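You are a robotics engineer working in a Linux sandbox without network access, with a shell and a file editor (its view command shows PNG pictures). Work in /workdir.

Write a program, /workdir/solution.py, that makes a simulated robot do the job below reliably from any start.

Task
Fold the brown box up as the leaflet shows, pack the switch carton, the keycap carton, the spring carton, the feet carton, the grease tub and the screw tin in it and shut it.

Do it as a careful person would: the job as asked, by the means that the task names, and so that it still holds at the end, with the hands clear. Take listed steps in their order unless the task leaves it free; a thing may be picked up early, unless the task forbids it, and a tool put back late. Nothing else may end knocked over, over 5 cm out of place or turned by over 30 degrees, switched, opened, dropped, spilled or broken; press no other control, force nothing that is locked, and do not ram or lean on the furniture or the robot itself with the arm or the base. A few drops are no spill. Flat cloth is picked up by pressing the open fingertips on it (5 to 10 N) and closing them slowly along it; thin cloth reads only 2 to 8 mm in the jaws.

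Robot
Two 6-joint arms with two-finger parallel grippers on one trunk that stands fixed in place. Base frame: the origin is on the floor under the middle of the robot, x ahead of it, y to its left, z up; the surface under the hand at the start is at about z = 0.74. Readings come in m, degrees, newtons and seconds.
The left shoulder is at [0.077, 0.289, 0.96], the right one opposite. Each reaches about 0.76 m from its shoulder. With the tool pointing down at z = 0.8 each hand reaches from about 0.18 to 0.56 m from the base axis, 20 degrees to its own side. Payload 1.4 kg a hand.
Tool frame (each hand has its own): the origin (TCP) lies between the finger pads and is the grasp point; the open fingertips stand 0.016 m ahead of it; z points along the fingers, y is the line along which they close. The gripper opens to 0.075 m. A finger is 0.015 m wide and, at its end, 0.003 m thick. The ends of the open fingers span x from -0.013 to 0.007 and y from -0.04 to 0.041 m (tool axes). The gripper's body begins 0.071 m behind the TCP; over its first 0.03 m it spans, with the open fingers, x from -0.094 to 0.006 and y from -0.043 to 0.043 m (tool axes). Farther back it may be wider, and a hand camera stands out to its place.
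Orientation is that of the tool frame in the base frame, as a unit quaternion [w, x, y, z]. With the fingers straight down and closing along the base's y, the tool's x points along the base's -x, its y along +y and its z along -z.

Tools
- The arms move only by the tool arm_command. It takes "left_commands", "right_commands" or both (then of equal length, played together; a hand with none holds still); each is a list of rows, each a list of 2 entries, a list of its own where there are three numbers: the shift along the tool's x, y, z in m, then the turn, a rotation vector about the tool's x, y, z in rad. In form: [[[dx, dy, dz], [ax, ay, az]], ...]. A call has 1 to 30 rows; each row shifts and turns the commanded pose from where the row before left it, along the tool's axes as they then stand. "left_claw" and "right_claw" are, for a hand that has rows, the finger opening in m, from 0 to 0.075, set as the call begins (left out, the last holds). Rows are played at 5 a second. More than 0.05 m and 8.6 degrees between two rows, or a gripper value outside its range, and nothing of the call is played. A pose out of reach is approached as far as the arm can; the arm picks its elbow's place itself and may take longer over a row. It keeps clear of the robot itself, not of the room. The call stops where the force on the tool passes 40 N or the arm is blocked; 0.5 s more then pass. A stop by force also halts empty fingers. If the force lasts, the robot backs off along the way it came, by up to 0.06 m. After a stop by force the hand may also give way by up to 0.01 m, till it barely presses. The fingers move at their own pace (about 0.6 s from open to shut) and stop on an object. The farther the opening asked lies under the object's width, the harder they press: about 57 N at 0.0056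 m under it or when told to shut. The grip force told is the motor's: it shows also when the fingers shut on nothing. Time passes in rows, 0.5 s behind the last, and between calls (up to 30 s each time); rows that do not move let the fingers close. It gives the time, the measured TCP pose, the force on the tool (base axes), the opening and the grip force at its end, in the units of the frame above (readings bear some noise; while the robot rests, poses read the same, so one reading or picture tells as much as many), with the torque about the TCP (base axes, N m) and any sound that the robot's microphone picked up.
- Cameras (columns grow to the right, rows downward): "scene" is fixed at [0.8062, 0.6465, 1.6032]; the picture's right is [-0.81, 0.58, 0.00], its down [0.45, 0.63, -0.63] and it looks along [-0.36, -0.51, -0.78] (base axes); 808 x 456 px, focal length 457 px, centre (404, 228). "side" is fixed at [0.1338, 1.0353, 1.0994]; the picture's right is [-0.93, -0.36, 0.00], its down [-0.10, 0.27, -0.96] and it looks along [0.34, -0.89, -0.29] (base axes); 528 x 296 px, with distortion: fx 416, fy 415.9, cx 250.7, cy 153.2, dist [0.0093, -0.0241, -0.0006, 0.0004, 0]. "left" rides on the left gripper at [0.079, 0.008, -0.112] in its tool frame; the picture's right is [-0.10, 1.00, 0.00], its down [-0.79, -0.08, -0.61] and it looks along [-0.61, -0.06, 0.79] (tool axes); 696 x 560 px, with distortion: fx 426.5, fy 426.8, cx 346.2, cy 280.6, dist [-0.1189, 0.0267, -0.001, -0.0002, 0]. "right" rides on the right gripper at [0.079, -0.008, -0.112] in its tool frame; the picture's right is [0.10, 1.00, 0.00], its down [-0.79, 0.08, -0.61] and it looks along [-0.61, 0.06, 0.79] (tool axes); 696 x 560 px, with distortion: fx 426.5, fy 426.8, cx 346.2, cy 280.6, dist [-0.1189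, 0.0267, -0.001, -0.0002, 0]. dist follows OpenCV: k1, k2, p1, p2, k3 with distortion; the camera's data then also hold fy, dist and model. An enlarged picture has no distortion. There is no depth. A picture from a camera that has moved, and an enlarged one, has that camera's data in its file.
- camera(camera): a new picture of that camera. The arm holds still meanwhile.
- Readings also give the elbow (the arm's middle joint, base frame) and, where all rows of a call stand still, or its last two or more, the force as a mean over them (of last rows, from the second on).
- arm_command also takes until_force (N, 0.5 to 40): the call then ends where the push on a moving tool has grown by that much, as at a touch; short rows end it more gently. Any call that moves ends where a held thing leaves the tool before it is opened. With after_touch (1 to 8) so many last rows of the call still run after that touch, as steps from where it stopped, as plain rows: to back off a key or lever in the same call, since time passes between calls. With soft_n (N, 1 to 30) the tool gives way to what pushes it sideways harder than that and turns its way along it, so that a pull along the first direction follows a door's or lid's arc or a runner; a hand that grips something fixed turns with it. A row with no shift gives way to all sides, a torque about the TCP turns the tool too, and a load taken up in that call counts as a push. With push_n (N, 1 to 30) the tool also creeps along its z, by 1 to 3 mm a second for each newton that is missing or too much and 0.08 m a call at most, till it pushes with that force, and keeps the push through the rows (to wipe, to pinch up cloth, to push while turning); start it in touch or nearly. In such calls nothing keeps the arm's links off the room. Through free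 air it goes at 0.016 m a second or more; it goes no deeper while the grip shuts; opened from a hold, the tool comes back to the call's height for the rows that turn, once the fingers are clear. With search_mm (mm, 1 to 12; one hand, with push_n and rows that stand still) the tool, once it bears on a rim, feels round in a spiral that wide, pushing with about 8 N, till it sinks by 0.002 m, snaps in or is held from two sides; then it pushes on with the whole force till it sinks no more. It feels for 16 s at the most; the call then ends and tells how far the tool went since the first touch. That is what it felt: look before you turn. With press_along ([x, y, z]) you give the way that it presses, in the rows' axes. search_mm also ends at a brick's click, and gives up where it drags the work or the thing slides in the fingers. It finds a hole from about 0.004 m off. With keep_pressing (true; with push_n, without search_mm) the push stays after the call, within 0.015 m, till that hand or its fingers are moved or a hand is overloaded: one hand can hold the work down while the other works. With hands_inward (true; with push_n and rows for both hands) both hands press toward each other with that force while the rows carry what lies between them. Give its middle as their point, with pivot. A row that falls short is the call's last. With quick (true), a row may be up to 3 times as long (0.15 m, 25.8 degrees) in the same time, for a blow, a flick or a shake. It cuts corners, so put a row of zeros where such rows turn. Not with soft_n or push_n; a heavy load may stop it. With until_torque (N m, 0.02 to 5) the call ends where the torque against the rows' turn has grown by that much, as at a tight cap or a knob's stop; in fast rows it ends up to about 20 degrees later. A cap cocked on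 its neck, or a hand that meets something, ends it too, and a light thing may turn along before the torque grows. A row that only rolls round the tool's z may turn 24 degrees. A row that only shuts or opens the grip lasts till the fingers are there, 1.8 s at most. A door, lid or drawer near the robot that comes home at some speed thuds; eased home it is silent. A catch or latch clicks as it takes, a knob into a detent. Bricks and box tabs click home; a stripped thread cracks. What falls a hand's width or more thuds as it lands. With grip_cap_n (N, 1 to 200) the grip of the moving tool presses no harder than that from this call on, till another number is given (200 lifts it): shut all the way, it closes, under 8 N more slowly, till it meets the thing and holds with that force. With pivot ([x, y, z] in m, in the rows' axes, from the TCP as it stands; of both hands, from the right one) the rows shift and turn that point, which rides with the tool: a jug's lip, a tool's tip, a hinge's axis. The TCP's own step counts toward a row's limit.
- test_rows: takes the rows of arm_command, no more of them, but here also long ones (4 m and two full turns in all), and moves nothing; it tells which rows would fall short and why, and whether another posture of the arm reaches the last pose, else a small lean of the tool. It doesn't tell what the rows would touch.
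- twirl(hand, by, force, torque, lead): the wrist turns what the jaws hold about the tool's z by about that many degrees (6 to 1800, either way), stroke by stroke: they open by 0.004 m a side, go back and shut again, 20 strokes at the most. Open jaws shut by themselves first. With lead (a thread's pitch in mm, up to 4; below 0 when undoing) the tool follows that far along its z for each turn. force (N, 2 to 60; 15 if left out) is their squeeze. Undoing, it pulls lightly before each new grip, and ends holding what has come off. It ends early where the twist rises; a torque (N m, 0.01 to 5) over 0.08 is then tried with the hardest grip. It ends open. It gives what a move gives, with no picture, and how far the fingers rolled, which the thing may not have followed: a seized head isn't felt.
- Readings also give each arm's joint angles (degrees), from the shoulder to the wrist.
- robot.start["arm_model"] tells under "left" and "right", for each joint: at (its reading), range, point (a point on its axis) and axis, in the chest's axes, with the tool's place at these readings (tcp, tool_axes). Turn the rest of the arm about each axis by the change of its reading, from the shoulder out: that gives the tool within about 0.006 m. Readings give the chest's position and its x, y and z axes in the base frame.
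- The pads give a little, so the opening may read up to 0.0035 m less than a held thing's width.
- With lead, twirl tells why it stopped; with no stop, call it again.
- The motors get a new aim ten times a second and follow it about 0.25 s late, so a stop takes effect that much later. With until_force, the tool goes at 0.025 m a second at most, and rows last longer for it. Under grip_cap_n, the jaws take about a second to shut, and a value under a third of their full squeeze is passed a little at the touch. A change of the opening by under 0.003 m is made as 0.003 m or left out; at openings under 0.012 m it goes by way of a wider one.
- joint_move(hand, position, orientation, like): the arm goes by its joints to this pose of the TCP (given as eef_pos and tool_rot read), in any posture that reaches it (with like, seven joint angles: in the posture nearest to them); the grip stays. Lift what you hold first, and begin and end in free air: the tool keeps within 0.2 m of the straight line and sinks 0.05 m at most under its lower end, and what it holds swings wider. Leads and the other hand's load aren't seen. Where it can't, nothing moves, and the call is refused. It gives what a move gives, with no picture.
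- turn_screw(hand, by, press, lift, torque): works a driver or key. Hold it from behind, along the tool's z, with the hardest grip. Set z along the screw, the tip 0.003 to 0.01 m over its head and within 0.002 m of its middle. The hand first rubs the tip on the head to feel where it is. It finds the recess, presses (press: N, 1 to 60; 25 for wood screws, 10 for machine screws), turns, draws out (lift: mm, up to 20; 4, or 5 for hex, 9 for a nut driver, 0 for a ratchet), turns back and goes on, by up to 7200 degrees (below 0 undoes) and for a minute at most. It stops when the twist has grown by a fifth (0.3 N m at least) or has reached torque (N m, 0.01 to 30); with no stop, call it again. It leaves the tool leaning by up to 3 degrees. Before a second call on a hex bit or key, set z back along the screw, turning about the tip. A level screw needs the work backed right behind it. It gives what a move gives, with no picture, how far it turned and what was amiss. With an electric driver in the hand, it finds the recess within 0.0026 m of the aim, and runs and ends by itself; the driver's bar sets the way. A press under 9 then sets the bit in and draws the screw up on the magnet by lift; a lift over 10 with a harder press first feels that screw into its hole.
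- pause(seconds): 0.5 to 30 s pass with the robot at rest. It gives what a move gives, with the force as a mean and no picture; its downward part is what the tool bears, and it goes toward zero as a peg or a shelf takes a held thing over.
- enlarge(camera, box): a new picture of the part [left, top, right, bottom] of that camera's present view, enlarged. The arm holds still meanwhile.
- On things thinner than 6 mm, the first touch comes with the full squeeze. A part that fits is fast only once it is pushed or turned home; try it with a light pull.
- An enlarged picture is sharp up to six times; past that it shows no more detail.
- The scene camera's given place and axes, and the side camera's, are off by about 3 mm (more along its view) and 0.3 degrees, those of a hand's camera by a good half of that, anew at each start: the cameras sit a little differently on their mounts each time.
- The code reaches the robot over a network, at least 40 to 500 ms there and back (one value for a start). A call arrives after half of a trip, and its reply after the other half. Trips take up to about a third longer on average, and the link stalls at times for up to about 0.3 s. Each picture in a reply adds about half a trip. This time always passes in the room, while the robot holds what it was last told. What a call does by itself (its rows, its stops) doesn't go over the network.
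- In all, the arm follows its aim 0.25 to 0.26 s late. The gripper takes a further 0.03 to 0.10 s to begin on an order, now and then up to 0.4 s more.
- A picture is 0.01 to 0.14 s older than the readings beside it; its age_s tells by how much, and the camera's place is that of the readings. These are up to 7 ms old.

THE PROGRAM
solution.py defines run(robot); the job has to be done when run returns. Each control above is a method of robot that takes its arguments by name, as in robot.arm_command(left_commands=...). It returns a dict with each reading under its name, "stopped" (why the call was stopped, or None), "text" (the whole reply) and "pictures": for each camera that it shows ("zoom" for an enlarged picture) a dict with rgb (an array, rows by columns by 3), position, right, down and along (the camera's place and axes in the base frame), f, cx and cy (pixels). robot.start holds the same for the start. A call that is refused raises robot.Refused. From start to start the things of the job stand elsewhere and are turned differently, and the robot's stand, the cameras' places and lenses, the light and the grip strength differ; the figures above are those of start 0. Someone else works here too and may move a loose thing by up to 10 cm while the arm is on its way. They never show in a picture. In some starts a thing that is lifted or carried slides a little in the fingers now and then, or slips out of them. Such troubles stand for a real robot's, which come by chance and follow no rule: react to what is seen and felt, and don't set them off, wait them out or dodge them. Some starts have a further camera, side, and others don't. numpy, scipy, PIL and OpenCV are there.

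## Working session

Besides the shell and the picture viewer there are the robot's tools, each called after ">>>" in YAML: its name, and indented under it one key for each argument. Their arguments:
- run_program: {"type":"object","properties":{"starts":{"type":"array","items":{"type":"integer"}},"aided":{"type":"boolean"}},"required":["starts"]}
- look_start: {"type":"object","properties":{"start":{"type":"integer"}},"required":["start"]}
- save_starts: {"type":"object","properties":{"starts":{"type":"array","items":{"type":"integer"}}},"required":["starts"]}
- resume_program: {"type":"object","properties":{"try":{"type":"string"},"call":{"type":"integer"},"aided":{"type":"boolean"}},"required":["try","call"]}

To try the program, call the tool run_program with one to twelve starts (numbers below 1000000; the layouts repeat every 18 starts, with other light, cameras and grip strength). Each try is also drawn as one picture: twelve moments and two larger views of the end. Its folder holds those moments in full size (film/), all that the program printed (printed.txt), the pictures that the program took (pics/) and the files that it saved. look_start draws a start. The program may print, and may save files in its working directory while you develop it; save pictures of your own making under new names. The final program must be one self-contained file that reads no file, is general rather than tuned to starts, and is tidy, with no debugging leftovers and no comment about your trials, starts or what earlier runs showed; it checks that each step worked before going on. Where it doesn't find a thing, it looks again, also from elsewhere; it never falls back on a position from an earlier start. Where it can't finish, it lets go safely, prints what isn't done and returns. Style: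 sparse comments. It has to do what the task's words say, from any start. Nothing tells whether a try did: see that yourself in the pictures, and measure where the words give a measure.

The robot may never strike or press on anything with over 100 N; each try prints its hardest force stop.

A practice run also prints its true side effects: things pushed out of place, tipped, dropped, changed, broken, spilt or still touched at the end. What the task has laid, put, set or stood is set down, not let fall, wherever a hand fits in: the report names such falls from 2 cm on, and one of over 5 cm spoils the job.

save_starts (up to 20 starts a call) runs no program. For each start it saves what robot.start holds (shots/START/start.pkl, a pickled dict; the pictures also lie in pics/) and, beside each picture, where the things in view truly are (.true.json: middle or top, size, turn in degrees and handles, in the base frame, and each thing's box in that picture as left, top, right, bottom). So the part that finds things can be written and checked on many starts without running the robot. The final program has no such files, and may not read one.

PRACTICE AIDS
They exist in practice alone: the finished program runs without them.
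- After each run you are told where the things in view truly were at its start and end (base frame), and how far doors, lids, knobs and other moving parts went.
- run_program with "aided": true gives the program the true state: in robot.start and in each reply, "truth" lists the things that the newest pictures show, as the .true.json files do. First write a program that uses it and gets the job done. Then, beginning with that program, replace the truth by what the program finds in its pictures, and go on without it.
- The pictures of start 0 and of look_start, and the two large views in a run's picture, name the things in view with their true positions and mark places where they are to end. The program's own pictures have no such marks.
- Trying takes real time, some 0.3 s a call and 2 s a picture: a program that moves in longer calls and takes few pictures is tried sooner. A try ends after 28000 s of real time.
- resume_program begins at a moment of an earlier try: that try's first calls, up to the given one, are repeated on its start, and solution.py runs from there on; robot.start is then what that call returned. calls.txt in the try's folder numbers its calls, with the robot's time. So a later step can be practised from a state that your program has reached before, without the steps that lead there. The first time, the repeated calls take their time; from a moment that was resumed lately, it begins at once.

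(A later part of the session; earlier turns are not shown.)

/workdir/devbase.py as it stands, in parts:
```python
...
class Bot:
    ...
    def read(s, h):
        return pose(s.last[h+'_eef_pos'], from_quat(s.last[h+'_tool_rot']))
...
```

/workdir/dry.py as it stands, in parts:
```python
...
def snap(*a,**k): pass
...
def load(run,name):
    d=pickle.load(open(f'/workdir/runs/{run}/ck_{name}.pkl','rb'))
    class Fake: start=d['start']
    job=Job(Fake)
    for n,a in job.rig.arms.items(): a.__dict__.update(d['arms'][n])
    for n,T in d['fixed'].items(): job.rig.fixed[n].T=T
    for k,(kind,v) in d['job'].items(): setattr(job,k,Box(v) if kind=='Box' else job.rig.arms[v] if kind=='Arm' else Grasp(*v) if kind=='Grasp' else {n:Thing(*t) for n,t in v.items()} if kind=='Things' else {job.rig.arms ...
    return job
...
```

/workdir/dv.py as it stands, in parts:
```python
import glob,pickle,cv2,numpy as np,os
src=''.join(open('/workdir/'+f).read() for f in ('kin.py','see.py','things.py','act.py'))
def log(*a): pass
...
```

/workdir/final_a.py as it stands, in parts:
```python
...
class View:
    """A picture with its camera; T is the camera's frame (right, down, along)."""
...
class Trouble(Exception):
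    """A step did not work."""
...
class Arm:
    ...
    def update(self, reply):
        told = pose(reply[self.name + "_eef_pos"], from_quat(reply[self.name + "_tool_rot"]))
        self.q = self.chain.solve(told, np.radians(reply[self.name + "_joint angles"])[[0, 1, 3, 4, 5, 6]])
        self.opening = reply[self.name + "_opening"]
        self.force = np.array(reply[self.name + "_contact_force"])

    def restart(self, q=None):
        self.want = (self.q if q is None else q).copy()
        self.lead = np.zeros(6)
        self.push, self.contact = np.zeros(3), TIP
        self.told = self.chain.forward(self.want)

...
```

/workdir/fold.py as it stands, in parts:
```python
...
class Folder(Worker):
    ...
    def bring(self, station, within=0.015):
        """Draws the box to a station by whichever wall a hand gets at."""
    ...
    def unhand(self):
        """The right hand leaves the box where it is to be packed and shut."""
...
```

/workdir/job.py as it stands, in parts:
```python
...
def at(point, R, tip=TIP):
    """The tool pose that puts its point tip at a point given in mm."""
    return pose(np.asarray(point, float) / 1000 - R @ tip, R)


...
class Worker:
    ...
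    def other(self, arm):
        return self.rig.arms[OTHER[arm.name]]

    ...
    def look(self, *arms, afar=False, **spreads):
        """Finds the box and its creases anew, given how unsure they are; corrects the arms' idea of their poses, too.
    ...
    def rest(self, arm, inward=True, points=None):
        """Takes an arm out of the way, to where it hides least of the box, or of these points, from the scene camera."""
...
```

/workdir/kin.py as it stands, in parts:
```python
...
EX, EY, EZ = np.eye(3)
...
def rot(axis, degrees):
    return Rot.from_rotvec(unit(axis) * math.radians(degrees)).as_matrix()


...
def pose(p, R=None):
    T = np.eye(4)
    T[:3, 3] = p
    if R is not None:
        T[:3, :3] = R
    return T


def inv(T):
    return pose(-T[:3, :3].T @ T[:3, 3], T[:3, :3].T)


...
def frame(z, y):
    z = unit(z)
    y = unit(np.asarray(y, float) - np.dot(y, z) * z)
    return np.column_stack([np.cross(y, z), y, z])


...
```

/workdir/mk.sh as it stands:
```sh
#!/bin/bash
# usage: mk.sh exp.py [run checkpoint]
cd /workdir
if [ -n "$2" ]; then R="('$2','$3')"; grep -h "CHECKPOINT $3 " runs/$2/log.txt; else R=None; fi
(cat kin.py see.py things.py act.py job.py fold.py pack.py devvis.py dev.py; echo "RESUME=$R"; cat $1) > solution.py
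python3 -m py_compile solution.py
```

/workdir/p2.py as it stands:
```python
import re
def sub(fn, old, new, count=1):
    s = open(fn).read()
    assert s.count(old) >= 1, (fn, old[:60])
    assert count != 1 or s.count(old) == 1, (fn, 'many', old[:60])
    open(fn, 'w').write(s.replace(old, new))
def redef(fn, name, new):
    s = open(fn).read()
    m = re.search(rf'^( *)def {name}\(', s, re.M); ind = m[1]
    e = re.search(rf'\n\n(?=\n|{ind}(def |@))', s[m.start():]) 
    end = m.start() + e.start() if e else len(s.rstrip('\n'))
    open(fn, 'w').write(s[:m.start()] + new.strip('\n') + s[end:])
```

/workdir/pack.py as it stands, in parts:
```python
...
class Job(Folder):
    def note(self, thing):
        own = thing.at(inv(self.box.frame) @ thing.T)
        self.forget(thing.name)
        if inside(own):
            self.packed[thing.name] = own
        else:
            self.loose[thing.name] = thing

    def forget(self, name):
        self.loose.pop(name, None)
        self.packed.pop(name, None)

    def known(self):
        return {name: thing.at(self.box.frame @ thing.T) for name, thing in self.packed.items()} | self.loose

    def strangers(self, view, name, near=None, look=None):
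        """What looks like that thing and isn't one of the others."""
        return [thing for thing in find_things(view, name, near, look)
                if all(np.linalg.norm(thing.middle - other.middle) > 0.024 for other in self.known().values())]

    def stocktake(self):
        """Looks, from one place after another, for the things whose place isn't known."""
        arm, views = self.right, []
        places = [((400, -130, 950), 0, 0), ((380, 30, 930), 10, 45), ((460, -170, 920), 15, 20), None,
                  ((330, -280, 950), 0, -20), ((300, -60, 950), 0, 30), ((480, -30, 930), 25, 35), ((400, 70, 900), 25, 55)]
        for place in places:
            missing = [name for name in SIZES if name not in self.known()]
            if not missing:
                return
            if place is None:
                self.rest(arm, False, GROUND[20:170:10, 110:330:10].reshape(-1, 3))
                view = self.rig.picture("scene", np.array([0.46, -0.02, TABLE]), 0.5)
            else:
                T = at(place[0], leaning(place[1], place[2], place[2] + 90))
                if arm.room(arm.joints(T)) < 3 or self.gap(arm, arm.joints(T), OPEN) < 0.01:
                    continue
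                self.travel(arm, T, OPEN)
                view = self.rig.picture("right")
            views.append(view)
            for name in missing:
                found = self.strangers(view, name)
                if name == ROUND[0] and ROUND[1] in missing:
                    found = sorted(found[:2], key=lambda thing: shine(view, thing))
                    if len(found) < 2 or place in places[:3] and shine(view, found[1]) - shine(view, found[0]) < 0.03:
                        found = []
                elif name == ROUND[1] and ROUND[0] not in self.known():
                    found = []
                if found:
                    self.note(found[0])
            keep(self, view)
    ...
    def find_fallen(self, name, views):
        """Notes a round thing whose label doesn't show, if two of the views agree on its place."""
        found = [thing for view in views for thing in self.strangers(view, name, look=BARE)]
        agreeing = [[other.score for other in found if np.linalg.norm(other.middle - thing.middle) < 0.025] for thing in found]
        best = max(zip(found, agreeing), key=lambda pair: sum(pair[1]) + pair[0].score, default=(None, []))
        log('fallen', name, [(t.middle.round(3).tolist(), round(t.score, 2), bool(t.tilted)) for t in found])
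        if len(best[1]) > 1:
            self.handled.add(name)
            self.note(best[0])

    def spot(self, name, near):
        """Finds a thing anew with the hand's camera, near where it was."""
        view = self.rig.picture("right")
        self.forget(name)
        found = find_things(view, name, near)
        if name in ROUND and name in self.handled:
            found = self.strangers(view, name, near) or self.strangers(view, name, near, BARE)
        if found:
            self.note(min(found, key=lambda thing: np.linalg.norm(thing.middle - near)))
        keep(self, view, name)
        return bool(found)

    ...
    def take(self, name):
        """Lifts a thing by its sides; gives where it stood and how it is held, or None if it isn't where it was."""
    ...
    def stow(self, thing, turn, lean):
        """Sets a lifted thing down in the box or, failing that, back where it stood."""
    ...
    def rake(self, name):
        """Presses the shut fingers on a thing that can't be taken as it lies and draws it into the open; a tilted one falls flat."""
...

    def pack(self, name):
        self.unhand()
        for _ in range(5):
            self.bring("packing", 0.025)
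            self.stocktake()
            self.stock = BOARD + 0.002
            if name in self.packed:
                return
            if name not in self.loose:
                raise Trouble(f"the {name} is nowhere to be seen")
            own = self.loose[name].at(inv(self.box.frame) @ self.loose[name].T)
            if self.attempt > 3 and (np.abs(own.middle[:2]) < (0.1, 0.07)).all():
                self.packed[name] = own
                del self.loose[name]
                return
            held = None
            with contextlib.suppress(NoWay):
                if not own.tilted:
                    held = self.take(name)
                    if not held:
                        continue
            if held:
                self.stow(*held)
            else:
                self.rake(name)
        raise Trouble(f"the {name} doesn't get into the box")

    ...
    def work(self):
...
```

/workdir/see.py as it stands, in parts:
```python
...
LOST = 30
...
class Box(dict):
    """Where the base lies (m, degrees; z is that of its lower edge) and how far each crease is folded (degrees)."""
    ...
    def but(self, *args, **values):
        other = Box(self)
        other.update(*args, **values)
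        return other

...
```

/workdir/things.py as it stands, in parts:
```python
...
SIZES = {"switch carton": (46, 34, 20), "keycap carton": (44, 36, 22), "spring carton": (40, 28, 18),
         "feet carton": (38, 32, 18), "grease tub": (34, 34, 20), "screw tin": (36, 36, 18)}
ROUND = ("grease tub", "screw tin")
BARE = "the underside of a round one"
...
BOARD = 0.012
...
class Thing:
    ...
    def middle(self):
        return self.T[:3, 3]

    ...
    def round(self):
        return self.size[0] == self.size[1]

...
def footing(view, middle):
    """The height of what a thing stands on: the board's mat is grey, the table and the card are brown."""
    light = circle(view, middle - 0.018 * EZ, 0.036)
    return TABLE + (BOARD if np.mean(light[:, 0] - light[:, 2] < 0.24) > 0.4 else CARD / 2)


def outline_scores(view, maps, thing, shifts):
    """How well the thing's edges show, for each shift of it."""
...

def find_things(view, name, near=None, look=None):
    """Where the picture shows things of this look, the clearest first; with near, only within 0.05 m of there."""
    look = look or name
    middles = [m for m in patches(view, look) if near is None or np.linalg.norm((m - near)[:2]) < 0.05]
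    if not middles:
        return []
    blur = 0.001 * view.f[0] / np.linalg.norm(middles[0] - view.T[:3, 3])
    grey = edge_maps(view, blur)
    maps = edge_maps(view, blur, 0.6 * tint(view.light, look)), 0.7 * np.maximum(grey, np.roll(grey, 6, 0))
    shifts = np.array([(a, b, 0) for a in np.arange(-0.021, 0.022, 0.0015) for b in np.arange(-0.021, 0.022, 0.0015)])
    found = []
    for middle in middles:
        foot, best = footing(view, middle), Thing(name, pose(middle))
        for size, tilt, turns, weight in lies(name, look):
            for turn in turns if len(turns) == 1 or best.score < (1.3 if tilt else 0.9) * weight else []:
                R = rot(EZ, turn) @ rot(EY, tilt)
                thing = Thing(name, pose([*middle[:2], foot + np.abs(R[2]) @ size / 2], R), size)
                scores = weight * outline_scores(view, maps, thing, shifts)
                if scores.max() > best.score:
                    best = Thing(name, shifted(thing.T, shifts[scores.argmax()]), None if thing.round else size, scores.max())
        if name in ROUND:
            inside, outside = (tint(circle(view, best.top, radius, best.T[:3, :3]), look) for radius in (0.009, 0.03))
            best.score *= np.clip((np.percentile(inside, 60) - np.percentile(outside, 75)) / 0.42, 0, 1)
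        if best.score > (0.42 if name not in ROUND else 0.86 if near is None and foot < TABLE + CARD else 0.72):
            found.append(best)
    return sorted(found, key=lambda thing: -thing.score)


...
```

```bash
cd /workdir && python3 - <<'E'
from p2 import *
sub('pack.py','places = [((400, -130, 950), 0, 0),','places = [((400, -130, 945), 4, 0),')
redef('pack.py','pack','''    def pack(self, name):
        self.unhand()
        for _ in range(5):
            self.bring("packing", 0.025)
            self.stocktake()
            self.stock = BOARD + 0.002
            if name in self.packed:
                return
            if name not in self.loose:
                raise Trouble(f"the {name} is nowhere to be seen")
            own = self.loose[name].at(inv(self.box.frame) @ self.loose[name].T)
            boxed = (np.abs(own.middle[:2]) < (0.1, 0.07)).all()
            if boxed and self.attempt > 3:
                self.forget(name)
                self.packed[name] = own
                return
            try:
                held = self.rake(name) if own.tilted else self.take(name)
            except NoWay:
                if own.tilted or not boxed and self.attempt < 2:
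                    raise
                held = self.rake(name)
            if held:
                self.stow(*held)
        raise Trouble(f"the {name} doesn't get into the box")
''')
E
cat > e96.py <<'E'
def experiment(job):
    rig = job.rig
    d = pickle.load(open('/workdir/runs/100_start54/ck_12.pkl', 'rb'))['job']
    job.box = Box(d['box'][1]).but(x=0.372 - job.offset[0], y=0.108 - job.offset[1], yaw=-4)
    job.locked, job.first, job.stock = d['locked'][1], 12, BOARD + 0.002
    job.holds, job.weight, job.inward = {}, None, set()
    for arm in (job.left, job.right):
        arm.update(rig.robot.start); arm.restart(); arm.adrift = True; arm.fix = np.eye(4); arm.claw = arm.opening
    rig.calls = 896
    job.look(job.left, job.right, afar=True, back=LOST, lid=4, tuck=LOST, yaw=5)
    job.rest(job.left, False)
    job.handled = set(SIZES)
    job.stocktake = functools.partial(Job.stocktake, job)
    B = job.box.frame
    job.packed['grease tub'] = Thing('grease tub', pose([0.040, -0.030, 0.0115]))
    job.spot0 = None
    del job.stocktake, job.spot0
    job.work()
    snap(job, 'end', size=0.4)
E
./mk.sh e96.py 102_start300 0; python3 - <<'E'
import pickle
exec(open('/workdir/kin.py').read().split('\n\n\n')[0])
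d=pickle.load(open('/workdir/runs/100_start54/ck_12.pkl','rb'))['job']
print({k:round(float(v),2) for k,v in d['box'][1].items()}, d['locked'])
E
cat > t89.py <<'E'
from dry import *
import dry
job=load('100_start54','11'); dry.JOB=job
Job.spot=lambda self,*a: True
for k,(x,y,yaw,tilt) in enumerate([(0.082,-0.052,140,62),(-0.082,-0.052,40,62),(-0.08,0.06,-40,62),(0.0,-0.056,0,0),(0.0,-0.13,20,90),(0.15,0.0,90,90)]):
    job.forget('screw tin')
    R=rot(EZ,yaw)@rot(EY,tilt); t=Thing('screw tin',job.box.frame@pose([x,y,0.0015+np.abs(R[2])@[0.018,0.018,0.009]],R))
    if k==2: job.forget('keycap carton')
    job.note(t); t0=time.time(); print((x,y),list(job.loose))
    try: job.rake('screw tin')
    except Trouble as e: print('TROUBLE',e)
    print(round(time.time()-t0,1),'s')
E
python3 t89.py 2>&1 | cut -c1-160
```

```text
CHECKPOINT 0 call 38
{'x': 0.38, 'y': 0.11, 'yaw': -4.01, 'z': 0.0, 'roll': 0.0, 'pitch': 0.0, 'front': 90.0, 'rim': 82.0, 'inner': 98.0, 'back': 16.18, 'lid': 28.91, 'tuck': 63.13, 'near': 90.0, 'near front ear': 90.0, 'near back ear': 91.42, 'near wing': 94.16, 'far': 90.0, 'far front ear': 90.0, 'far back ear': 90.59, 'far wing': 94.29} ('raw', {'front', 'far wing', 'far front ear', 'far back ear', 'near back ear', 'far', 'near', 'rim', 'near wing', 'inner', 'near front ear'})
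(0.082, -0.052) ['screw tin']
choose the top of the screw tin right (array([[ 0.6124, -0.6124, 0.5 -19.8 of 255
      route right 18 rows, direct 10 0.4 s
rake [0.    0.045 0.   ] True
1.4 s
(-0.082, -0.052) ['screw tin']
choose the top of the screw tin right (array([[-0., -1., 0.], [-1.,  -25.5 of 547
      route right 9 rows, direct 8 0.2 s
rake [0.045 0.    0.   ] True
0.7 s
(-0.08, 0.06) ['screw tin']
choose the top of the screw tin right (array([[-0.996 , -0.0229, 0.0 -60.0 of 232
      route right 14 rows, direct 13 0.3 s
rake [ 0.0225 -0.039   0.    ] True
0.8 s
(0.0, -0.056) ['screw tin']
choose the top of the screw tin right (array([[-0. , -0.9659, 0.2588 -35.7 of 489
      route right 29 rows, direct 13 0.8 s
rake [0.    0.025 0.   ] False
1.7 s
(0.0, -0.13) ['screw tin']
choose the top of the screw tin right (array([[-0., -1., 0.], [-1.,  -76.0 of 540
      route right 16 rows, direct 5 0.4 s
rake [-0.039  -0.0225  0.    ] True
0.8 s
(0.15, 0.0) ['screw tin']
choose the top of the screw tin right (array([[ 0.7205, -0.688 , 0.0 -66.3 of 26
      route right 14 rows, direct 13 0.3 s
rake [-0.    -0.045  0.   ] True
0.7 s
```

>>> resume_program:
  try: "101_start300"
  call: 896
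  aided: true

```text
start 300: the program ran to its end; ended at 1857 s after 1 calls; force stops 0; side effects: none; picture: runs/103_start300/film.png
truly, at the start (base frame, m): brown box middle [0.419, 0.158, 0.741], turned 0.0 degrees; switch carton middle [0.383, -0.087, 0.762], turned -89.0 degrees; brown box inside top [0.419, 0.16, 0.743], turned 0.0 degrees; keycap carton middle [0.479, -0.165, 0.763], turned -89.0 degrees; spring carton middle [0.573, -0.084, 0.761], turned -89.0 degrees; feet carton middle [0.384, -0.167, 0.761], turned -89.0 degrees; grease tub middle [0.478, -0.085, 0.762], turned -89.0 degrees; screw tin middle [0.574, -0.164, 0.761], turned -89.0 degrees; brown box left front ear middle [0.291, 0.051, 0.741], turned to -0.0 degrees (shut 90.0, open 0.0); brown box left side middle [0.291, 0.159, 0.741], turned to 0.0 degrees (shut 90.0, open 0.0); brown box front wall middle [0.419, 0.05, 0.741], turned to -0.0 degrees (shut 90.0, open 0.0); brown box wall top middle [0.419, 0.02, 0.741], turned to -0.0 degrees (shut 90.0, open 0.0); spare parts board middle [0.478, -0.125, 0.746], turned -89.0 degrees; brown box inner wall middle [0.419, -0.009, 0.741], turned to -0.0 degrees (shut 90.0, open 0.0); brown box left back ear middle [0.292, 0.266, 0.741], turned to 0.0 degrees (shut 90.0, open 0.0); brown box back wall middle [0.42, 0.266, 0.741], turned to -0.0 degrees (shut 90.0, open 0.0)
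truly, at the end (base frame, m): brown box middle [0.372, 0.108, 0.741], turned -4.0 degrees; switch carton middle [0.414, 0.135, 0.753], turned -94.0 degrees; brown box inside top [0.372, 0.11, 0.743], turned -4.0 degrees; keycap carton middle [0.314, 0.149, 0.754], turned -95.0 degrees; spring carton middle [0.368, 0.144, 0.752], turned -94.0 degrees; feet carton middle [0.316, 0.084, 0.752], turned -95.0 degrees; grease tub middle [0.409, 0.083, 0.753], turned -92.0 degrees; screw tin middle [0.45, 0.056, 0.762], turned -97.0 degrees; spare parts board middle [0.478, -0.125, 0.746], turned -89.0 degrees; brown box wall top middle [0.366, 0.03, 0.795], turned to 87.4 degrees (shut 90.0, open 0.0); brown box left front ear middle [0.294, 0.035, 0.768], turned to 89.6 degrees (shut 90.0, open 0.0); brown box front wall middle [0.366, 0.026, 0.768], turned to 89.5 degrees (shut 90.0, open 0.0); brown box inner wall middle [0.367, 0.034, 0.769], turned to 91.8 degrees (shut 90.0, open 0.0); brown box right front ear middle [0.439, 0.025, 0.768], turned to 89.6 degrees (shut 90.0, open 0.0); brown box left lid wing middle [0.287, 0.286, 0.826], turned to 88.6 degrees (shut 90.0, open 0.0); brown box left side middle [0.27, 0.116, 0.768], turned to 89.1 degrees (shut 90.0, open 0.0)
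truly, parts that move: brown box left front ear turns from 90 (shut) to 0 (open) degrees: -0 at the start, -19.3 to 153.3 on the way, 89.6 at the end; brown box left side turns from 90 (shut) to 0 (open) degrees: 0 at the start, 0 to 144.5 on the way, 89.1 at the end; brown box front wall turns from 90 (shut) to 0 (open) degrees: -0 at the start, -2.4 to 90.5 on the way, 89.5 at the end; brown box wall top turns from 90 (shut) to 0 (open) degrees: -0 at the start, -0.2 to 96.8 on the way, 87.4 at the end; brown box inner wall turns from 90 (shut) to 0 (open) degrees: -0 at the start, -0.1 to 112.9 on the way, 91.8 at the end; brown box left back ear turns from 90 (shut) to 0 (open) degrees: 0 at the start, -19.5 to 151.2 on the way, 89.3 at the end; brown box back wall turns from 90 (shut) to 0 (open) degrees: -0 at the start, -0.5 to 12.4 on the way, 12.1 at the end; brown box left lid wing turns from 90 (shut) to 0 (open) degrees: 0 at the start, 0 to 149.3 on the way, 88.6 at the end
FAILED
```

```bash
cd /workdir; cat runs/103_start300/log.txt | cut -c1-200 | tail -20
```

```text
Traceback (most recent call last):
  File "solution.py", line 2690, in run
    experiment(job)
    ~~~~~~~~~~^^^^^
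  File "solution.py", line 2742, in experiment
    job.look(job.left, job.right, afar=True, back=LOST, lid=4, tuck=LOST, yaw=5)
    ~~~~~~~~^^^^^^^^^^^^^^^^^^^^^^^^^^^^^^^^^^^^^^^^^^^^^^^^^^^^^^^^^^^^^^^^^^^^
  File "solution.py", line 1464, in look
    self.travel(arm, self.vantage(arm, spreads or ["base"]))
                     ~~~~~~~~~~~~^^^^^^^^^^^^^^^^^^^^^^^^^^
  File "solution.py", line 1344, in vantage
    target = np.mean([apply(frames[name], PANELS[name][3]).mean(0) for name in names], 0)
                            ~~~~~~^^^^^^
KeyError: 'yaw'
```

```bash
cd /workdir && sed -i 's/, yaw=5)/)/; s/\[0.040, -0.030, 0.0115\]/[0.039, -0.022, 0.0115]/; /spot0/d; /job.stocktake = /d' e96.py && ./mk.sh e96.py 102_start300 0
```

```text
CHECKPOINT 0 call 38
```

>>> resume_program:
  try: "101_start300"
  call: 896
  aided: true

```text
start 300: the program ran to its end; ended at 2632 s after 430 calls; force stops 0; side effects: none; picture: runs/104_start300/film.png
truly, at the start (base frame, m): brown box middle [0.419, 0.158, 0.741], turned 0.0 degrees; switch carton middle [0.383, -0.087, 0.762], turned -89.0 degrees; brown box inside top [0.419, 0.16, 0.743], turned 0.0 degrees; keycap carton middle [0.479, -0.165, 0.763], turned -89.0 degrees; spring carton middle [0.573, -0.084, 0.761], turned -89.0 degrees; feet carton middle [0.384, -0.167, 0.761], turned -89.0 degrees; grease tub middle [0.478, -0.085, 0.762], turned -89.0 degrees; screw tin middle [0.574, -0.164, 0.761], turned -89.0 degrees; brown box left front ear middle [0.291, 0.051, 0.741], turned to -0.0 degrees (shut 90.0, open 0.0); brown box left side middle [0.291, 0.159, 0.741], turned to 0.0 degrees (shut 90.0, open 0.0); brown box front wall middle [0.419, 0.05, 0.741], turned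 to -0.0 degrees (shut 90.0, open 0.0); brown box wall top middle [0.419, 0.02, 0.741], turned to -0.0 degrees (shut 90.0, open 0.0); spare parts board middle [0.478, -0.125, 0.746], turned -89.0 degrees; brown box inner wall middle [0.419, -0.009, 0.741], turned to -0.0 degrees (shut 90.0, open 0.0); brown box left back ear middle [0.292, 0.266, 0.741], turned to 0.0 degrees (shut 90.0, open 0.0); brown box back wall middle [0.42, 0.266, 0.741], turned to -0.0 degrees (shut 90.0, open 0.0)
truly, at the end (base frame, m): brown box middle [0.371, 0.106, 0.741], turned -4.0 degrees; switch carton middle [0.413, 0.133, 0.753], turned -93.0 degrees; brown box inside top [0.371, 0.107, 0.743], turned -4.0 degrees; keycap carton middle [0.313, 0.146, 0.754], turned -95.0 degrees; spring carton middle [0.367, 0.142, 0.752], turned -94.0 degrees; feet carton middle [0.315, 0.08, 0.752], turned -95.0 degrees; grease tub middle [0.409, 0.08, 0.753], turned -91.0 degrees; screw tin middle [0.361, 0.083, 0.752], turned -105.0 degrees; brown box wall top middle [0.366, 0.027, 0.795], turned to 86.5 degrees (shut 90.0, open 0.0); spare parts board middle [0.478, -0.125, 0.746], turned -89.0 degrees; brown box front wall middle [0.366, 0.024, 0.768], turned to 89.5 degrees (shut 90.0, open 0.0); brown box inner wall middle [0.366, 0.031, 0.769], turned to 92.7 degrees (shut 90.0, open 0.0); brown box lid flap middle [0.367, 0.035, 0.771], turned to 86.8 degrees (shut 90.0, open 0.0); brown box lid middle [0.372, 0.113, 0.794], turned to 93.0 degrees (shut 90.0, open 0.0); brown box left lid wing middle [0.274, 0.116, 0.773], turned to 88.5 degrees (shut 90.0, open 0.0); brown box left side middle [0.27, 0.112, 0.768], turned to 89.5 degrees (shut 90.0, open 0.0)
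truly, parts that move: brown box left front ear turns from 90 (shut) to 0 (open) degrees: -0 at the start, -0 to 89.6 on the way, 89.6 at the end; brown box left side turns from 90 (shut) to 0 (open) degrees: 0 at the start, 0 to 89.5 on the way, 89.5 at the end; brown box front wall turns from 90 (shut) to 0 (open) degrees: -0 at the start, -0 to 89.5 on the way, 89.5 at the end; brown box wall top turns from 90 (shut) to 0 (open) degrees: -0 at the start, -0 to 87.7 on the way, 86.5 at the end; brown box inner wall turns from 90 (shut) to 0 (open) degrees: -0 at the start, -0 to 93 on the way, 92.7 at the end; brown box left back ear turns from 90 (shut) to 0 (open) degrees: 0 at the start, 0 to 91.1 on the way, 89.7 at the end; brown box back wall turns from 90 (shut) to 0 (open) degrees: -0 at the start, -0 to 90.5 on the way, 87.7 at the end; brown box left lid wing turns from 90 (shut) to 0 (open) degrees: 88.6 at the start, 88.5 to 88.6 on the way, 88.5 at the end
Trouble packing the screw tin: the screw tin doesn't get into the box.
Trouble packing the screw tin: the screw tin doesn't get into the box.
The box is folded, packed and shut.
```

```bash
cd /workdir; grep -v "^ *TEXT" runs/104_start300/log.txt | sed -E 's/np\.(float|int)64//g; s/ +/ /g' | grep -E "^things|^fallen|^rake|TROUBLE|^choose the (top|screw)|right tip" | cut -c1-210 | awk '{k=$1} k=="things"&&$3!="screw"{next} {print}' | head -70; ls runs/104_start300/*.png
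```

```text
fallen screw tin [([0.463, 0.073, 0.762], (0.96), True), ([0.358, 0.165, 0.76], (0.87), True), ([0.451, 0.048, 0.762], (0.88), True), ([0.459, 0.069, 0.762], (0.99), True), ([0.464, 0.072, 0.762], (0.94), True)
choose the top of the screw tin right (array([[ 0.066 , -0.9214, 0.3 -32.1 of 243
things 922 screw tin 
fallen screw tin [([0.456, 0.066, 0.762], (0.95), True), ([0.451, 0.064, 0.762], (0.99), True), ([0.455, 0.066, 0.762], (0.99), True)]
choose the top of the screw tin right (array([[-0.6049, -0.6982, 0.3 -39.3 of 255
things 940 screw tin scr L 0.84 [19, 6, -12]
 right tip [ 92.3 -35.3 22.7] lag [0.5 2.9 8.7] push [0. 0. 0.] F [-1. -0.6 2. ] open 0.0 grip 26.8
rake [0. 0.04 0. ] False
 right tip [88. 5.3 10.6] lag [-0.4 -1.3 -3.4] push [0. 0. 0.] F [-1.5 -2.1 0.3] open 0.0 grip 26.7
choose the top of the screw tin right (array([[-0.6124, -0.6124, 0.5 -4.6 of 263
things 962 screw tin scr L 1.24 [12, 2, -2]
 right tip [ 84.6 -38.6 24.2] lag [-1.2 -0. 6.2] push [0. 0. 0.] F [-1.8 -1. 3.8] open 0.0 grip 39.6
rake [-0.02 0. 0. ] False
 right tip [ 68.3 -37.5 25.3] lag [7.4 1.9 7.3] push [0. 0. 0.] F [ 1.3 1.5 -0.6] open 0.0 grip 40.0
choose the top of the screw tin right (array([[ 0.066 , -0.9214, 0.3 -1.8 of 272
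things 992 screw tin 
choose the top of the screw tin right (array([[ 0.066 , -0.9214, 0.3 -1.9 of 272
things 1011 screw tin 
TROUBLE packing the screw tin the screw tin doesn't get into the box
 right tip [ 68.5 -41.7 73.6] lag [-2.4 0.2 -4.4] push [0. 0. 0.] F [-0.4 -0.9 0.7] open 75.0 grip 0.0
choose the top of the screw tin right (array([[ 0.0168, -0.98 , 0.19 -4.4 of 299
things 1060 screw tin 
choose the top of the screw tin right (array([[ 0.0168, -0.98 , 0.19 -4.7 of 299
things 1078 screw tin 
choose the top of the screw tin right (array([[ 0.0168, -0.98 , 0.19 -4.5 of 299
things 1096 screw tin 
choose the top of the screw tin right (array([[-0.6124, -0.6124, 0.5 -16.9 of 321
things 1114 screw tin scr L 1.12 [5, -4, 9]
 right tip [ 64.8 -44.9 24.2] lag [-2.1 -0.4 7.7] push [0. 0. 0.] F [-0.6 0.1 3.4] open 0.0 grip 26.4
rake [0.01 0.02 0. ] False
 right tip [ 79. -24.7 24.5] lag [ 1.2 -2.7 8. ] push [0. 0. 0.] F [-1.6 -3.7 2.7] open 0.0 grip 26.2
choose the top of the screw tin right (array([[ 0.066 , -0.9214, 0.3 -13.3 of 267
things 1137 screw tin scr L 1.26 [10, 1, -2]
 right tip [ 84.9 -21.1 23.3] lag [1.3 2.4 9.3] push [0. 0. 0.] F [-0.1 0.1 1.6] open 0.0 grip 41.1
rake [0. 0.02 0. ] False
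 right tip [87. 3.1 23.4] lag [5.2 1.6 9.4] push [0. 0. 0.] F [-0.7 -3.4 1.9] open 0.0 grip 40.7
TROUBLE packing the screw tin the screw tin doesn't get into the box
 right tip [79.5 -0. 74.9] lag [-2. -1. -3.1] push [0. 0. 0.] F [-0.8 -1.1 -0.7] open 0.0 grip 41.1
choose the screw tin right (345, 35, (0.06)) 11.2 of 18
things 1165 screw tin 
choose the screw tin right (345, 35, (0.048)) 14.5 of 18
things 1169 screw tin 
choose the screw tin right (0, 30, (0.048)) 12.9 of 18
things 1173 screw tin scr L 1.16 [14, 0, -2]
 right tip [ 87.7 -10.1 6.9] lag [-0.1 -1.8 -0.1] push [0. 0. 0.] F [-1.5 -1. 2.6] open 34.5 grip 16.0
 right tip [ -5.3 -24.3 5.6] lag [-3.3 -0.3 -0.9] push [0. 0. 0.] F [-1.1 -1.3 2.1] open 34.5 grip 16.0
things 1194 screw tin scr P 1.26 [14, -3, -2]
 right tip [ -2. -51.4 94.5] lag [-2. -0.1 -1.8] push [-0. 2.9 0. ] F [-3. -3.9 0.8] open 0.0 grip 0.0
 right tip [ -3.8 -67.3 56.5] lag [-3.8 -0. -4.4] push [-0. 2. 0.] F [ 1.5 -1.8 -0.7] open 0.0 grip 0.0
 right tip [ -3.8 -68.3 55.5] lag [-3.8 -0.9 -5.3] push [0. 2.2 0. ] F [ 0.4 -1.8 -1.9] open 0.0 grip 0.1
runs/104_start300/film.png
runs/104_start300/sheet0.png
runs/104_start300/sheet1.png
```

View /workdir/runs/104_start300/sheet0.png

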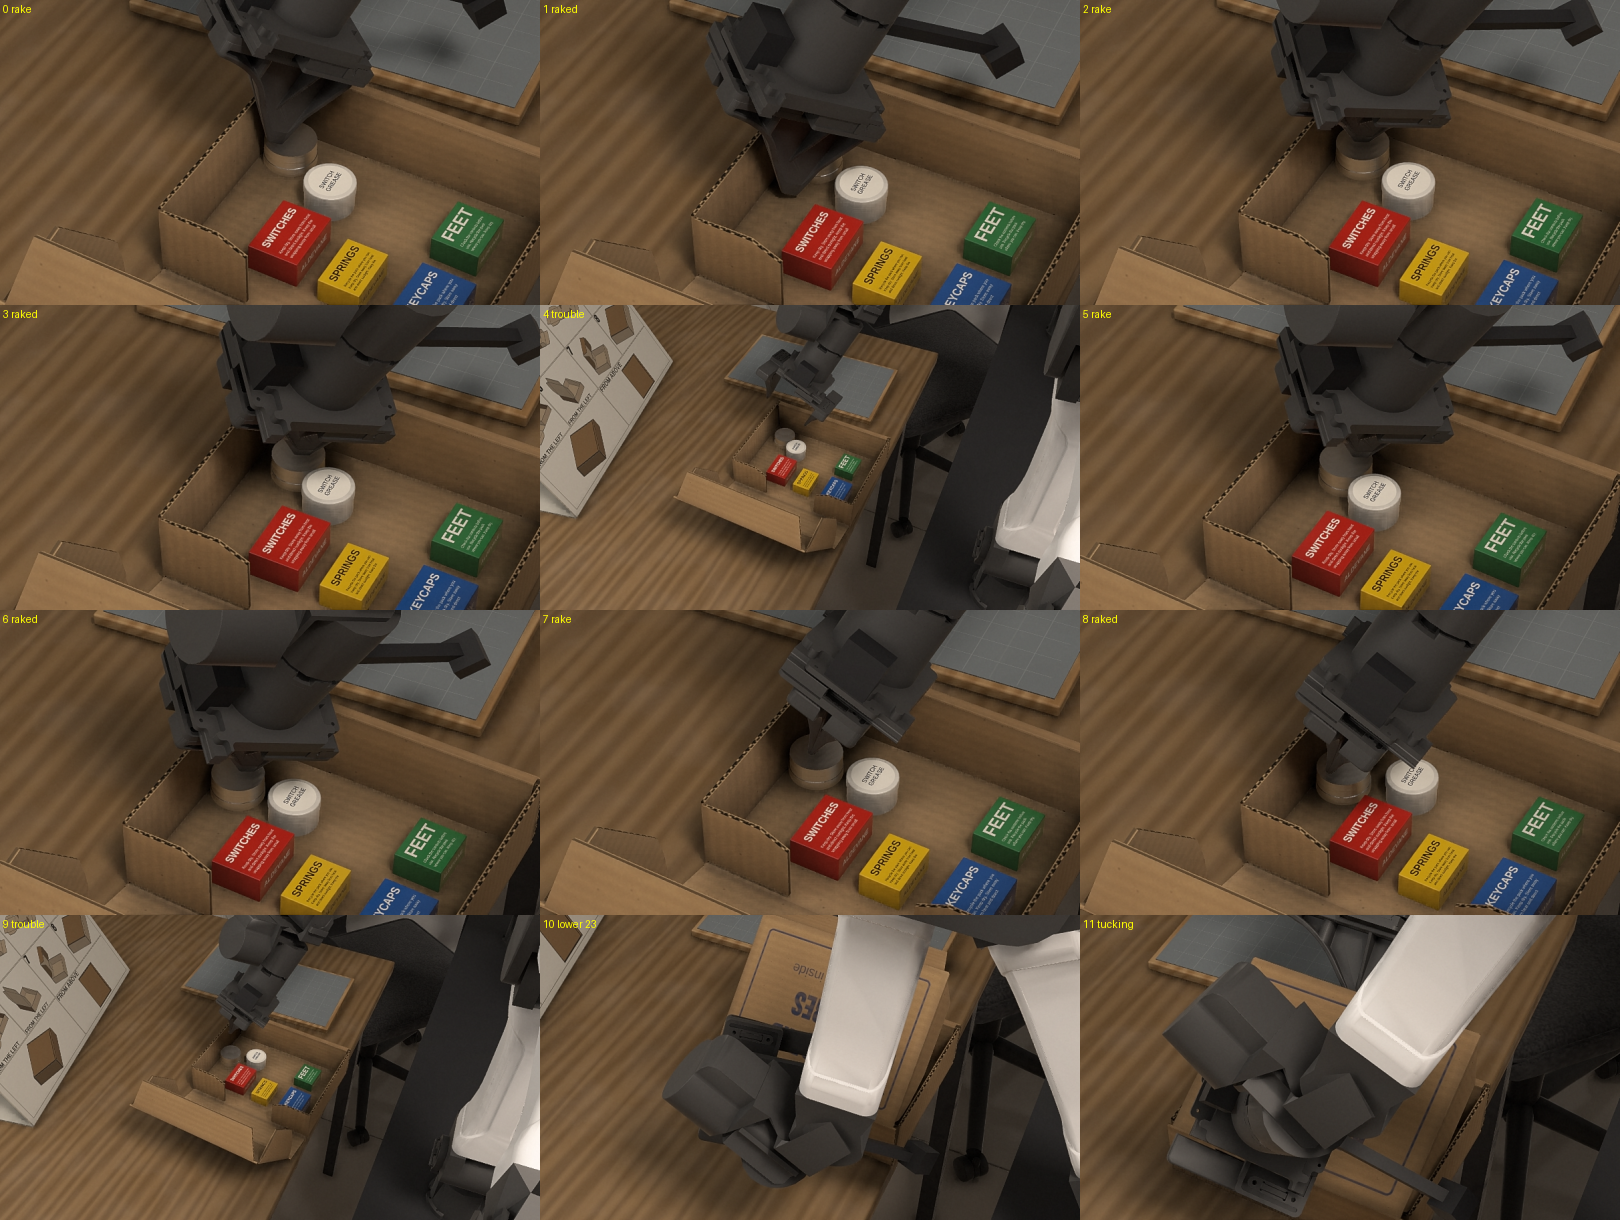

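```bash
cd /workdir && python3 - <<'E'
from dv import *
def loadv(d):
    T=d['T']; p=dict(rgb=cv2.imdecode(d['rgb'],1),position=T[:3,3],right=T[:3,0],down=T[:3,1],along=T[:3,2],f=d['f'][0],cx=0,cy=0)
    v=View(p,T); v.f,v.centre,v.dist=d['f'],d['centre'],d['dist']; v.hidden=cv2.imdecode(d['hidden'],0); return v
ims=[]
for n in (922,940,962,992,1060,1114,1165,1169):
    x=pickle.load(open(f'runs/104_start300/things{n}.pkl','rb')); v=loadv(x['views'][0])
    im=v.rgb[...,::-1].copy(); im[v.hidden>0]//=2
    im=cv2.resize(im[:420],None,fx=0.55,fy=0.55,interpolation=cv2.INTER_AREA).copy(); cv2.putText(im,str(n),(3,14),0,0.5,(0,255,255)); ims.append(im)
    print(n,[(t['centre'],t.get('tilt')) for t in x['truth'] if t['name']=='screw tin'],[(t.middle.round(3).tolist(),round(float(t.score),2),bool(t.tilted)) for t in find_things(v,'screw tin',np.array([0.455,0.07,0.75]),BARE)])
cv2.imwrite('tmp.png',np.clip(1.4*np.vstack([np.hstack(ims[:4]),np.hstack(ims[4:])]),0,255).astype(np.uint8))
E
```

```text
922 [([0.45, 0.056, 0.762], 131)] [([0.419, 0.084, 0.75], 1.25, False)]
940 [([0.45, 0.056, 0.762], 131)] [([0.421, 0.083, 0.75], 1.27, False), ([0.469, 0.062, 0.75], 0.9, False)]
962 [([0.458, 0.066, 0.752], 180)] [([0.471, 0.067, 0.75], 1.26, False), ([0.427, 0.09, 0.75], 1.24, False)]
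992 [([0.446, 0.067, 0.752], 180)] [([0.424, 0.09, 0.75], 1.23, False)]
1060 [([0.439, 0.064, 0.752], 180)] [([0.42, 0.088, 0.75], 1.26, False)]
1114 [([0.439, 0.064, 0.752], 180)] [([0.451, 0.064, 0.75], 1.25, False)]
1165 [([0.454, 0.095, 0.752], 180)] [([0.425, 0.084, 0.75], 1.2, False)]
1169 [([0.454, 0.095, 0.752], 180)] [([0.425, 0.085, 0.75], 1.15, False)]
```

View /workdir/tmp.png

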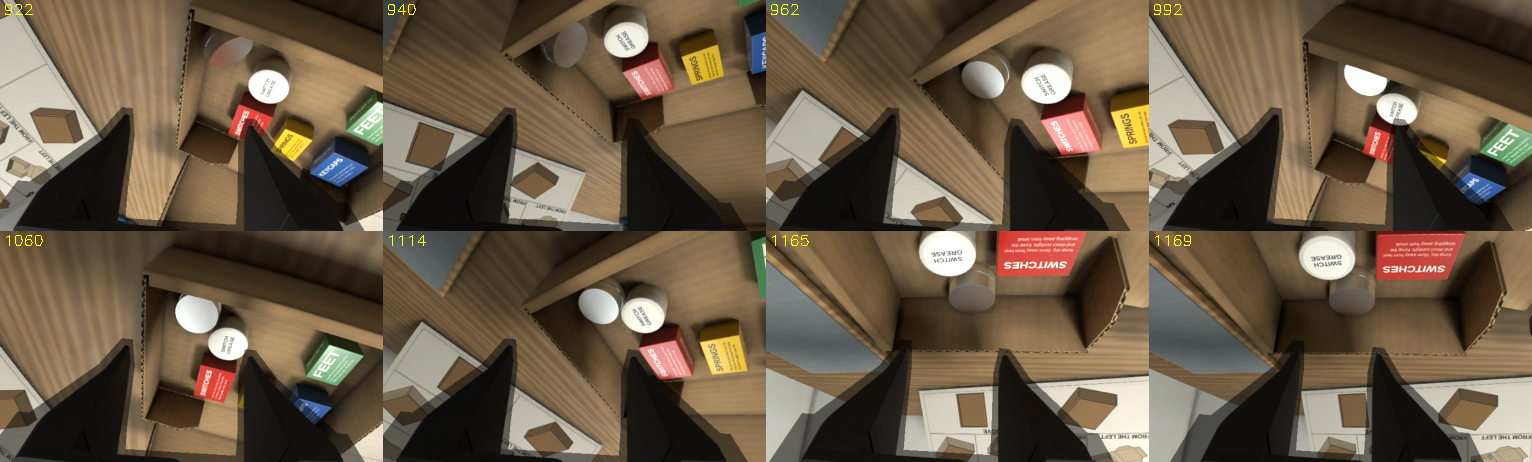

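```bash
cd /workdir && python3 - <<'E'
from p2 import *
sub('things.py','''def find_things(view, name, near=None, look=None):
    """Where the picture shows things of this look, the clearest first; with near, only within 0.05 m of there."""''','''def find_things(view, name, near=None, look=None, others=()):
    """Where the picture shows things of this look, the clearest first: apart from the others, and within 0.05 m of near."""''')
sub('things.py','''        foot, best = footing(view, middle), Thing(name, pose(middle))
''','''        foot, best = footing(view, middle), Thing(name, pose(middle))
        free = np.all([np.linalg.norm((middle + shifts - other.middle)[:, :2], axis=1) > 0.024 for other in others], 0)
''')
sub('things.py','''                scores = weight * outline_scores(view, maps, thing, shifts)
''','''                scores = weight * free * outline_scores(view, maps, thing, shifts)
''')
s=open('pack.py').read()
a=s.index('    def strangers'); b=s.index('    def stocktake')
open('pack.py','w').write(s[:a]+s[b:])
sub('pack.py','found = self.strangers(view, name)\n','found = find_things(view, name, others=self.known().values())\n')
sub('pack.py','for thing in self.strangers(view, name, look=BARE)]','for thing in find_things(view, name, None, BARE, self.known().values())]')
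sub('pack.py','''        found = find_things(view, name, near)
        if name in ROUND and name in self.handled:
            found = self.strangers(view, name, near) or self.strangers(view, name, near, BARE)
''','''        others = self.known().values() if name in ROUND else ()
        found = find_things(view, name, near, others=others)
        if not found and name in ROUND and name in self.handled:
            found = find_things(view, name, near, BARE, others)
''')
E
cat > t90.py <<'E'
from dv import *
import sys
def loadv(d):
    T=d['T']; p=dict(rgb=cv2.imdecode(d['rgb'],1),position=T[:3,3],right=T[:3,0],down=T[:3,1],along=T[:3,2],f=d['f'][0],cx=0,cy=0)
    v=View(p,T); v.f,v.centre,v.dist=d['f'],d['centre'],d['dist']; v.hidden=cv2.imdecode(d['hidden'],0); return v
if sys.argv[1]=='0':
  for n in (922,940,962,992,1060,1114,1165,1169):
    x=pickle.load(open(f'runs/104_start300/things{n}.pkl','rb')); v=loadv(x['views'][0])
    oth=[Thing(t['name'],pose(np.array(t['centre'])+[0.012,0.002,0])) for t in x['truth'] if t['name'] in SIZES and t['name']!='screw tin']
    print(n,[(t['centre'],t.get('tilt')) for t in x['truth'] if t['name']=='screw tin'],[[(t.middle.round(3).tolist(),round(float(t.score),2),bool(t.tilted)) for t in find_things(v,'screw tin',np.array([0.455,0.07,0.75]),look,oth)] for look in (None,BARE)])
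# false hits when the thing itself is masked as known, and unchanged hits when it isn't
n=bad=0
for run in sorted(glob.glob('runs/100_*'))[int(sys.argv[1])::2]:
    fs=sorted(glob.glob(run+'/things*.pkl'),key=lambda f:int(f.split('things')[-1][:-4]))
    for f in fs[:1]+fs[-4:]:
        x=pickle.load(open(f,'rb')); v=loadv(x['views'][0]); n+=1
        oth=[Thing(t['name'],pose(np.array(t['centre'])+[0.004,0.004,0])) for t in x['truth'] if t['name'] in SIZES]
        for near in [None]+[t.middle for t in oth if t.name in ROUND][:1]:
            for t in find_things(v,'screw tin',near,None,oth):
                d={o.name:np.linalg.norm(t.middle-o.middle) for o in oth}; k=min(d,key=d.get); bad+=1
                print(f[5:],near is not None,f'{t.score:.2f}',t.round,t.middle.round(3),k,round(d[k],3))
print(n,'views',bad,'false')
E
export OMP_NUM_THREADS=1; python3 t90.py 0 > o1.txt 2>&1 & python3 t90.py 1 > o2.txt 2>&1; wait; cat o1.txt o2.txt | cut -c1-200 | head -60
```

```text
922 [([0.45, 0.056, 0.762], 131)] [[], []]
940 [([0.45, 0.056, 0.762], 131)] [[], [([0.469, 0.062, 0.75], 0.9, False)]]
962 [([0.458, 0.066, 0.752], 180)] [[([0.47, 0.068, 0.75], 1.25, False)], [([0.471, 0.067, 0.75], 1.26, False)]]
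992 [([0.446, 0.067, 0.752], 180)] [[([0.456, 0.068, 0.75], 0.97, False)], [([0.456, 0.067, 0.75], 1.04, False)]]
1060 [([0.439, 0.064, 0.752], 180)] [[([0.451, 0.066, 0.75], 1.2, False)], [([0.452, 0.065, 0.75], 1.23, False)]]
1114 [([0.439, 0.064, 0.752], 180)] [[([0.443, 0.06, 0.761], 1.13, False)], [([0.451, 0.064, 0.75], 1.25, False)]]
1165 [([0.454, 0.095, 0.752], 180)] [[], []]
1169 [([0.454, 0.095, 0.752], 180)] [[], [([0.45, 0.097, 0.76], 0.81, True)]]
100_start55/things708.pkl True 0.74 True [ 0.438 -0.099  0.761] grease tub 0.024
100_start55/things728.pkl False 0.74 True [0.329 0.133 0.761] keycap carton 0.025
100_start58/things582.pkl False 1.23 True [ 0.566 -0.192  0.761] screw tin 0.024
100_start58/things582.pkl False 0.85 True [ 0.478 -0.107  0.761] grease tub 0.024
100_start58/things582.pkl True 0.85 True [ 0.478 -0.107  0.761] grease tub 0.024
100_start58/things667.pkl False 0.95 True [ 0.565 -0.192  0.761] screw tin 0.025
100_start58/things667.pkl True 0.84 True [ 0.468 -0.102  0.761] grease tub 0.026
100_start58/things688.pkl False 0.78 True [0.332 0.136 0.761] keycap carton 0.027
100_start58/things690.pkl False 0.89 True [ 0.57  -0.194  0.761] screw tin 0.025
100_start64/things563.pkl False 1.19 True [ 0.539 -0.185  0.761] screw tin 0.024
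100_start64/things563.pkl False 1.10 True [ 0.462 -0.089  0.761] grease tub 0.024
100_start64/things563.pkl True 1.10 True [ 0.462 -0.089  0.761] grease tub 0.024
100_start64/things652.pkl False 1.27 True [ 0.537 -0.182  0.761] screw tin 0.025
100_start64/things652.pkl False 0.79 True [ 0.462 -0.087  0.761] grease tub 0.024
100_start64/things652.pkl True 1.04 True [ 0.462 -0.087  0.761] grease tub 0.024
100_start64/things673.pkl False 0.93 True [ 0.541 -0.19   0.761] screw tin 0.025
100_start64/things695.pkl False 0.92 True [0.385 0.087 0.75 ] screw tin 0.025
100_start67/things714.pkl True 0.80 True [ 0.429 -0.098  0.761] grease tub 0.024
100_start69/things613.pkl False 1.10 True [ 0.572 -0.189  0.761] screw tin 0.024
100_start69/things613.pkl False 0.75 True [ 0.48  -0.098  0.761] grease tub 0.026
100_start69/things613.pkl True 0.74 True [ 0.48  -0.098  0.761] grease tub 0.026
100_start69/things718.pkl True 0.84 True [ 0.48  -0.098  0.761] grease tub 0.026
100_start69/things739.pkl False 0.75 True [0.325 0.133 0.761] keycap carton 0.025
30 views 23 false
100_start54/things724.pkl False 1.14 True [0.31  0.179 0.75 ] keycap carton 0.037
100_start54/things724.pkl False 0.90 True [0.35  0.131 0.75 ] keycap carton 0.025
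100_start57/things697.pkl False 1.00 True [0.323 0.136 0.75 ] keycap carton 0.025
100_start59/things575.pkl False 0.97 True [ 0.549 -0.162  0.761] screw tin 0.025
100_start59/things664.pkl False 0.94 True [ 0.55  -0.161  0.761] screw tin 0.024
100_start59/things664.pkl False 0.78 True [ 0.449 -0.082  0.761] grease tub 0.03
100_start59/things664.pkl True 0.78 True [ 0.449 -0.082  0.761] grease tub 0.03
100_start59/things682.pkl True 0.76 True [0.424 0.08  0.75 ] grease tub 0.024
100_start59/things704.pkl False 0.89 True [0.378 0.085 0.75 ] screw tin 0.024
100_start65/things597.pkl False 1.05 True [ 0.529 -0.186  0.761] screw tin 0.024
100_start65/things705.pkl True 0.81 True [ 0.422 -0.117  0.761] grease tub 0.03
30 views 11 false
```

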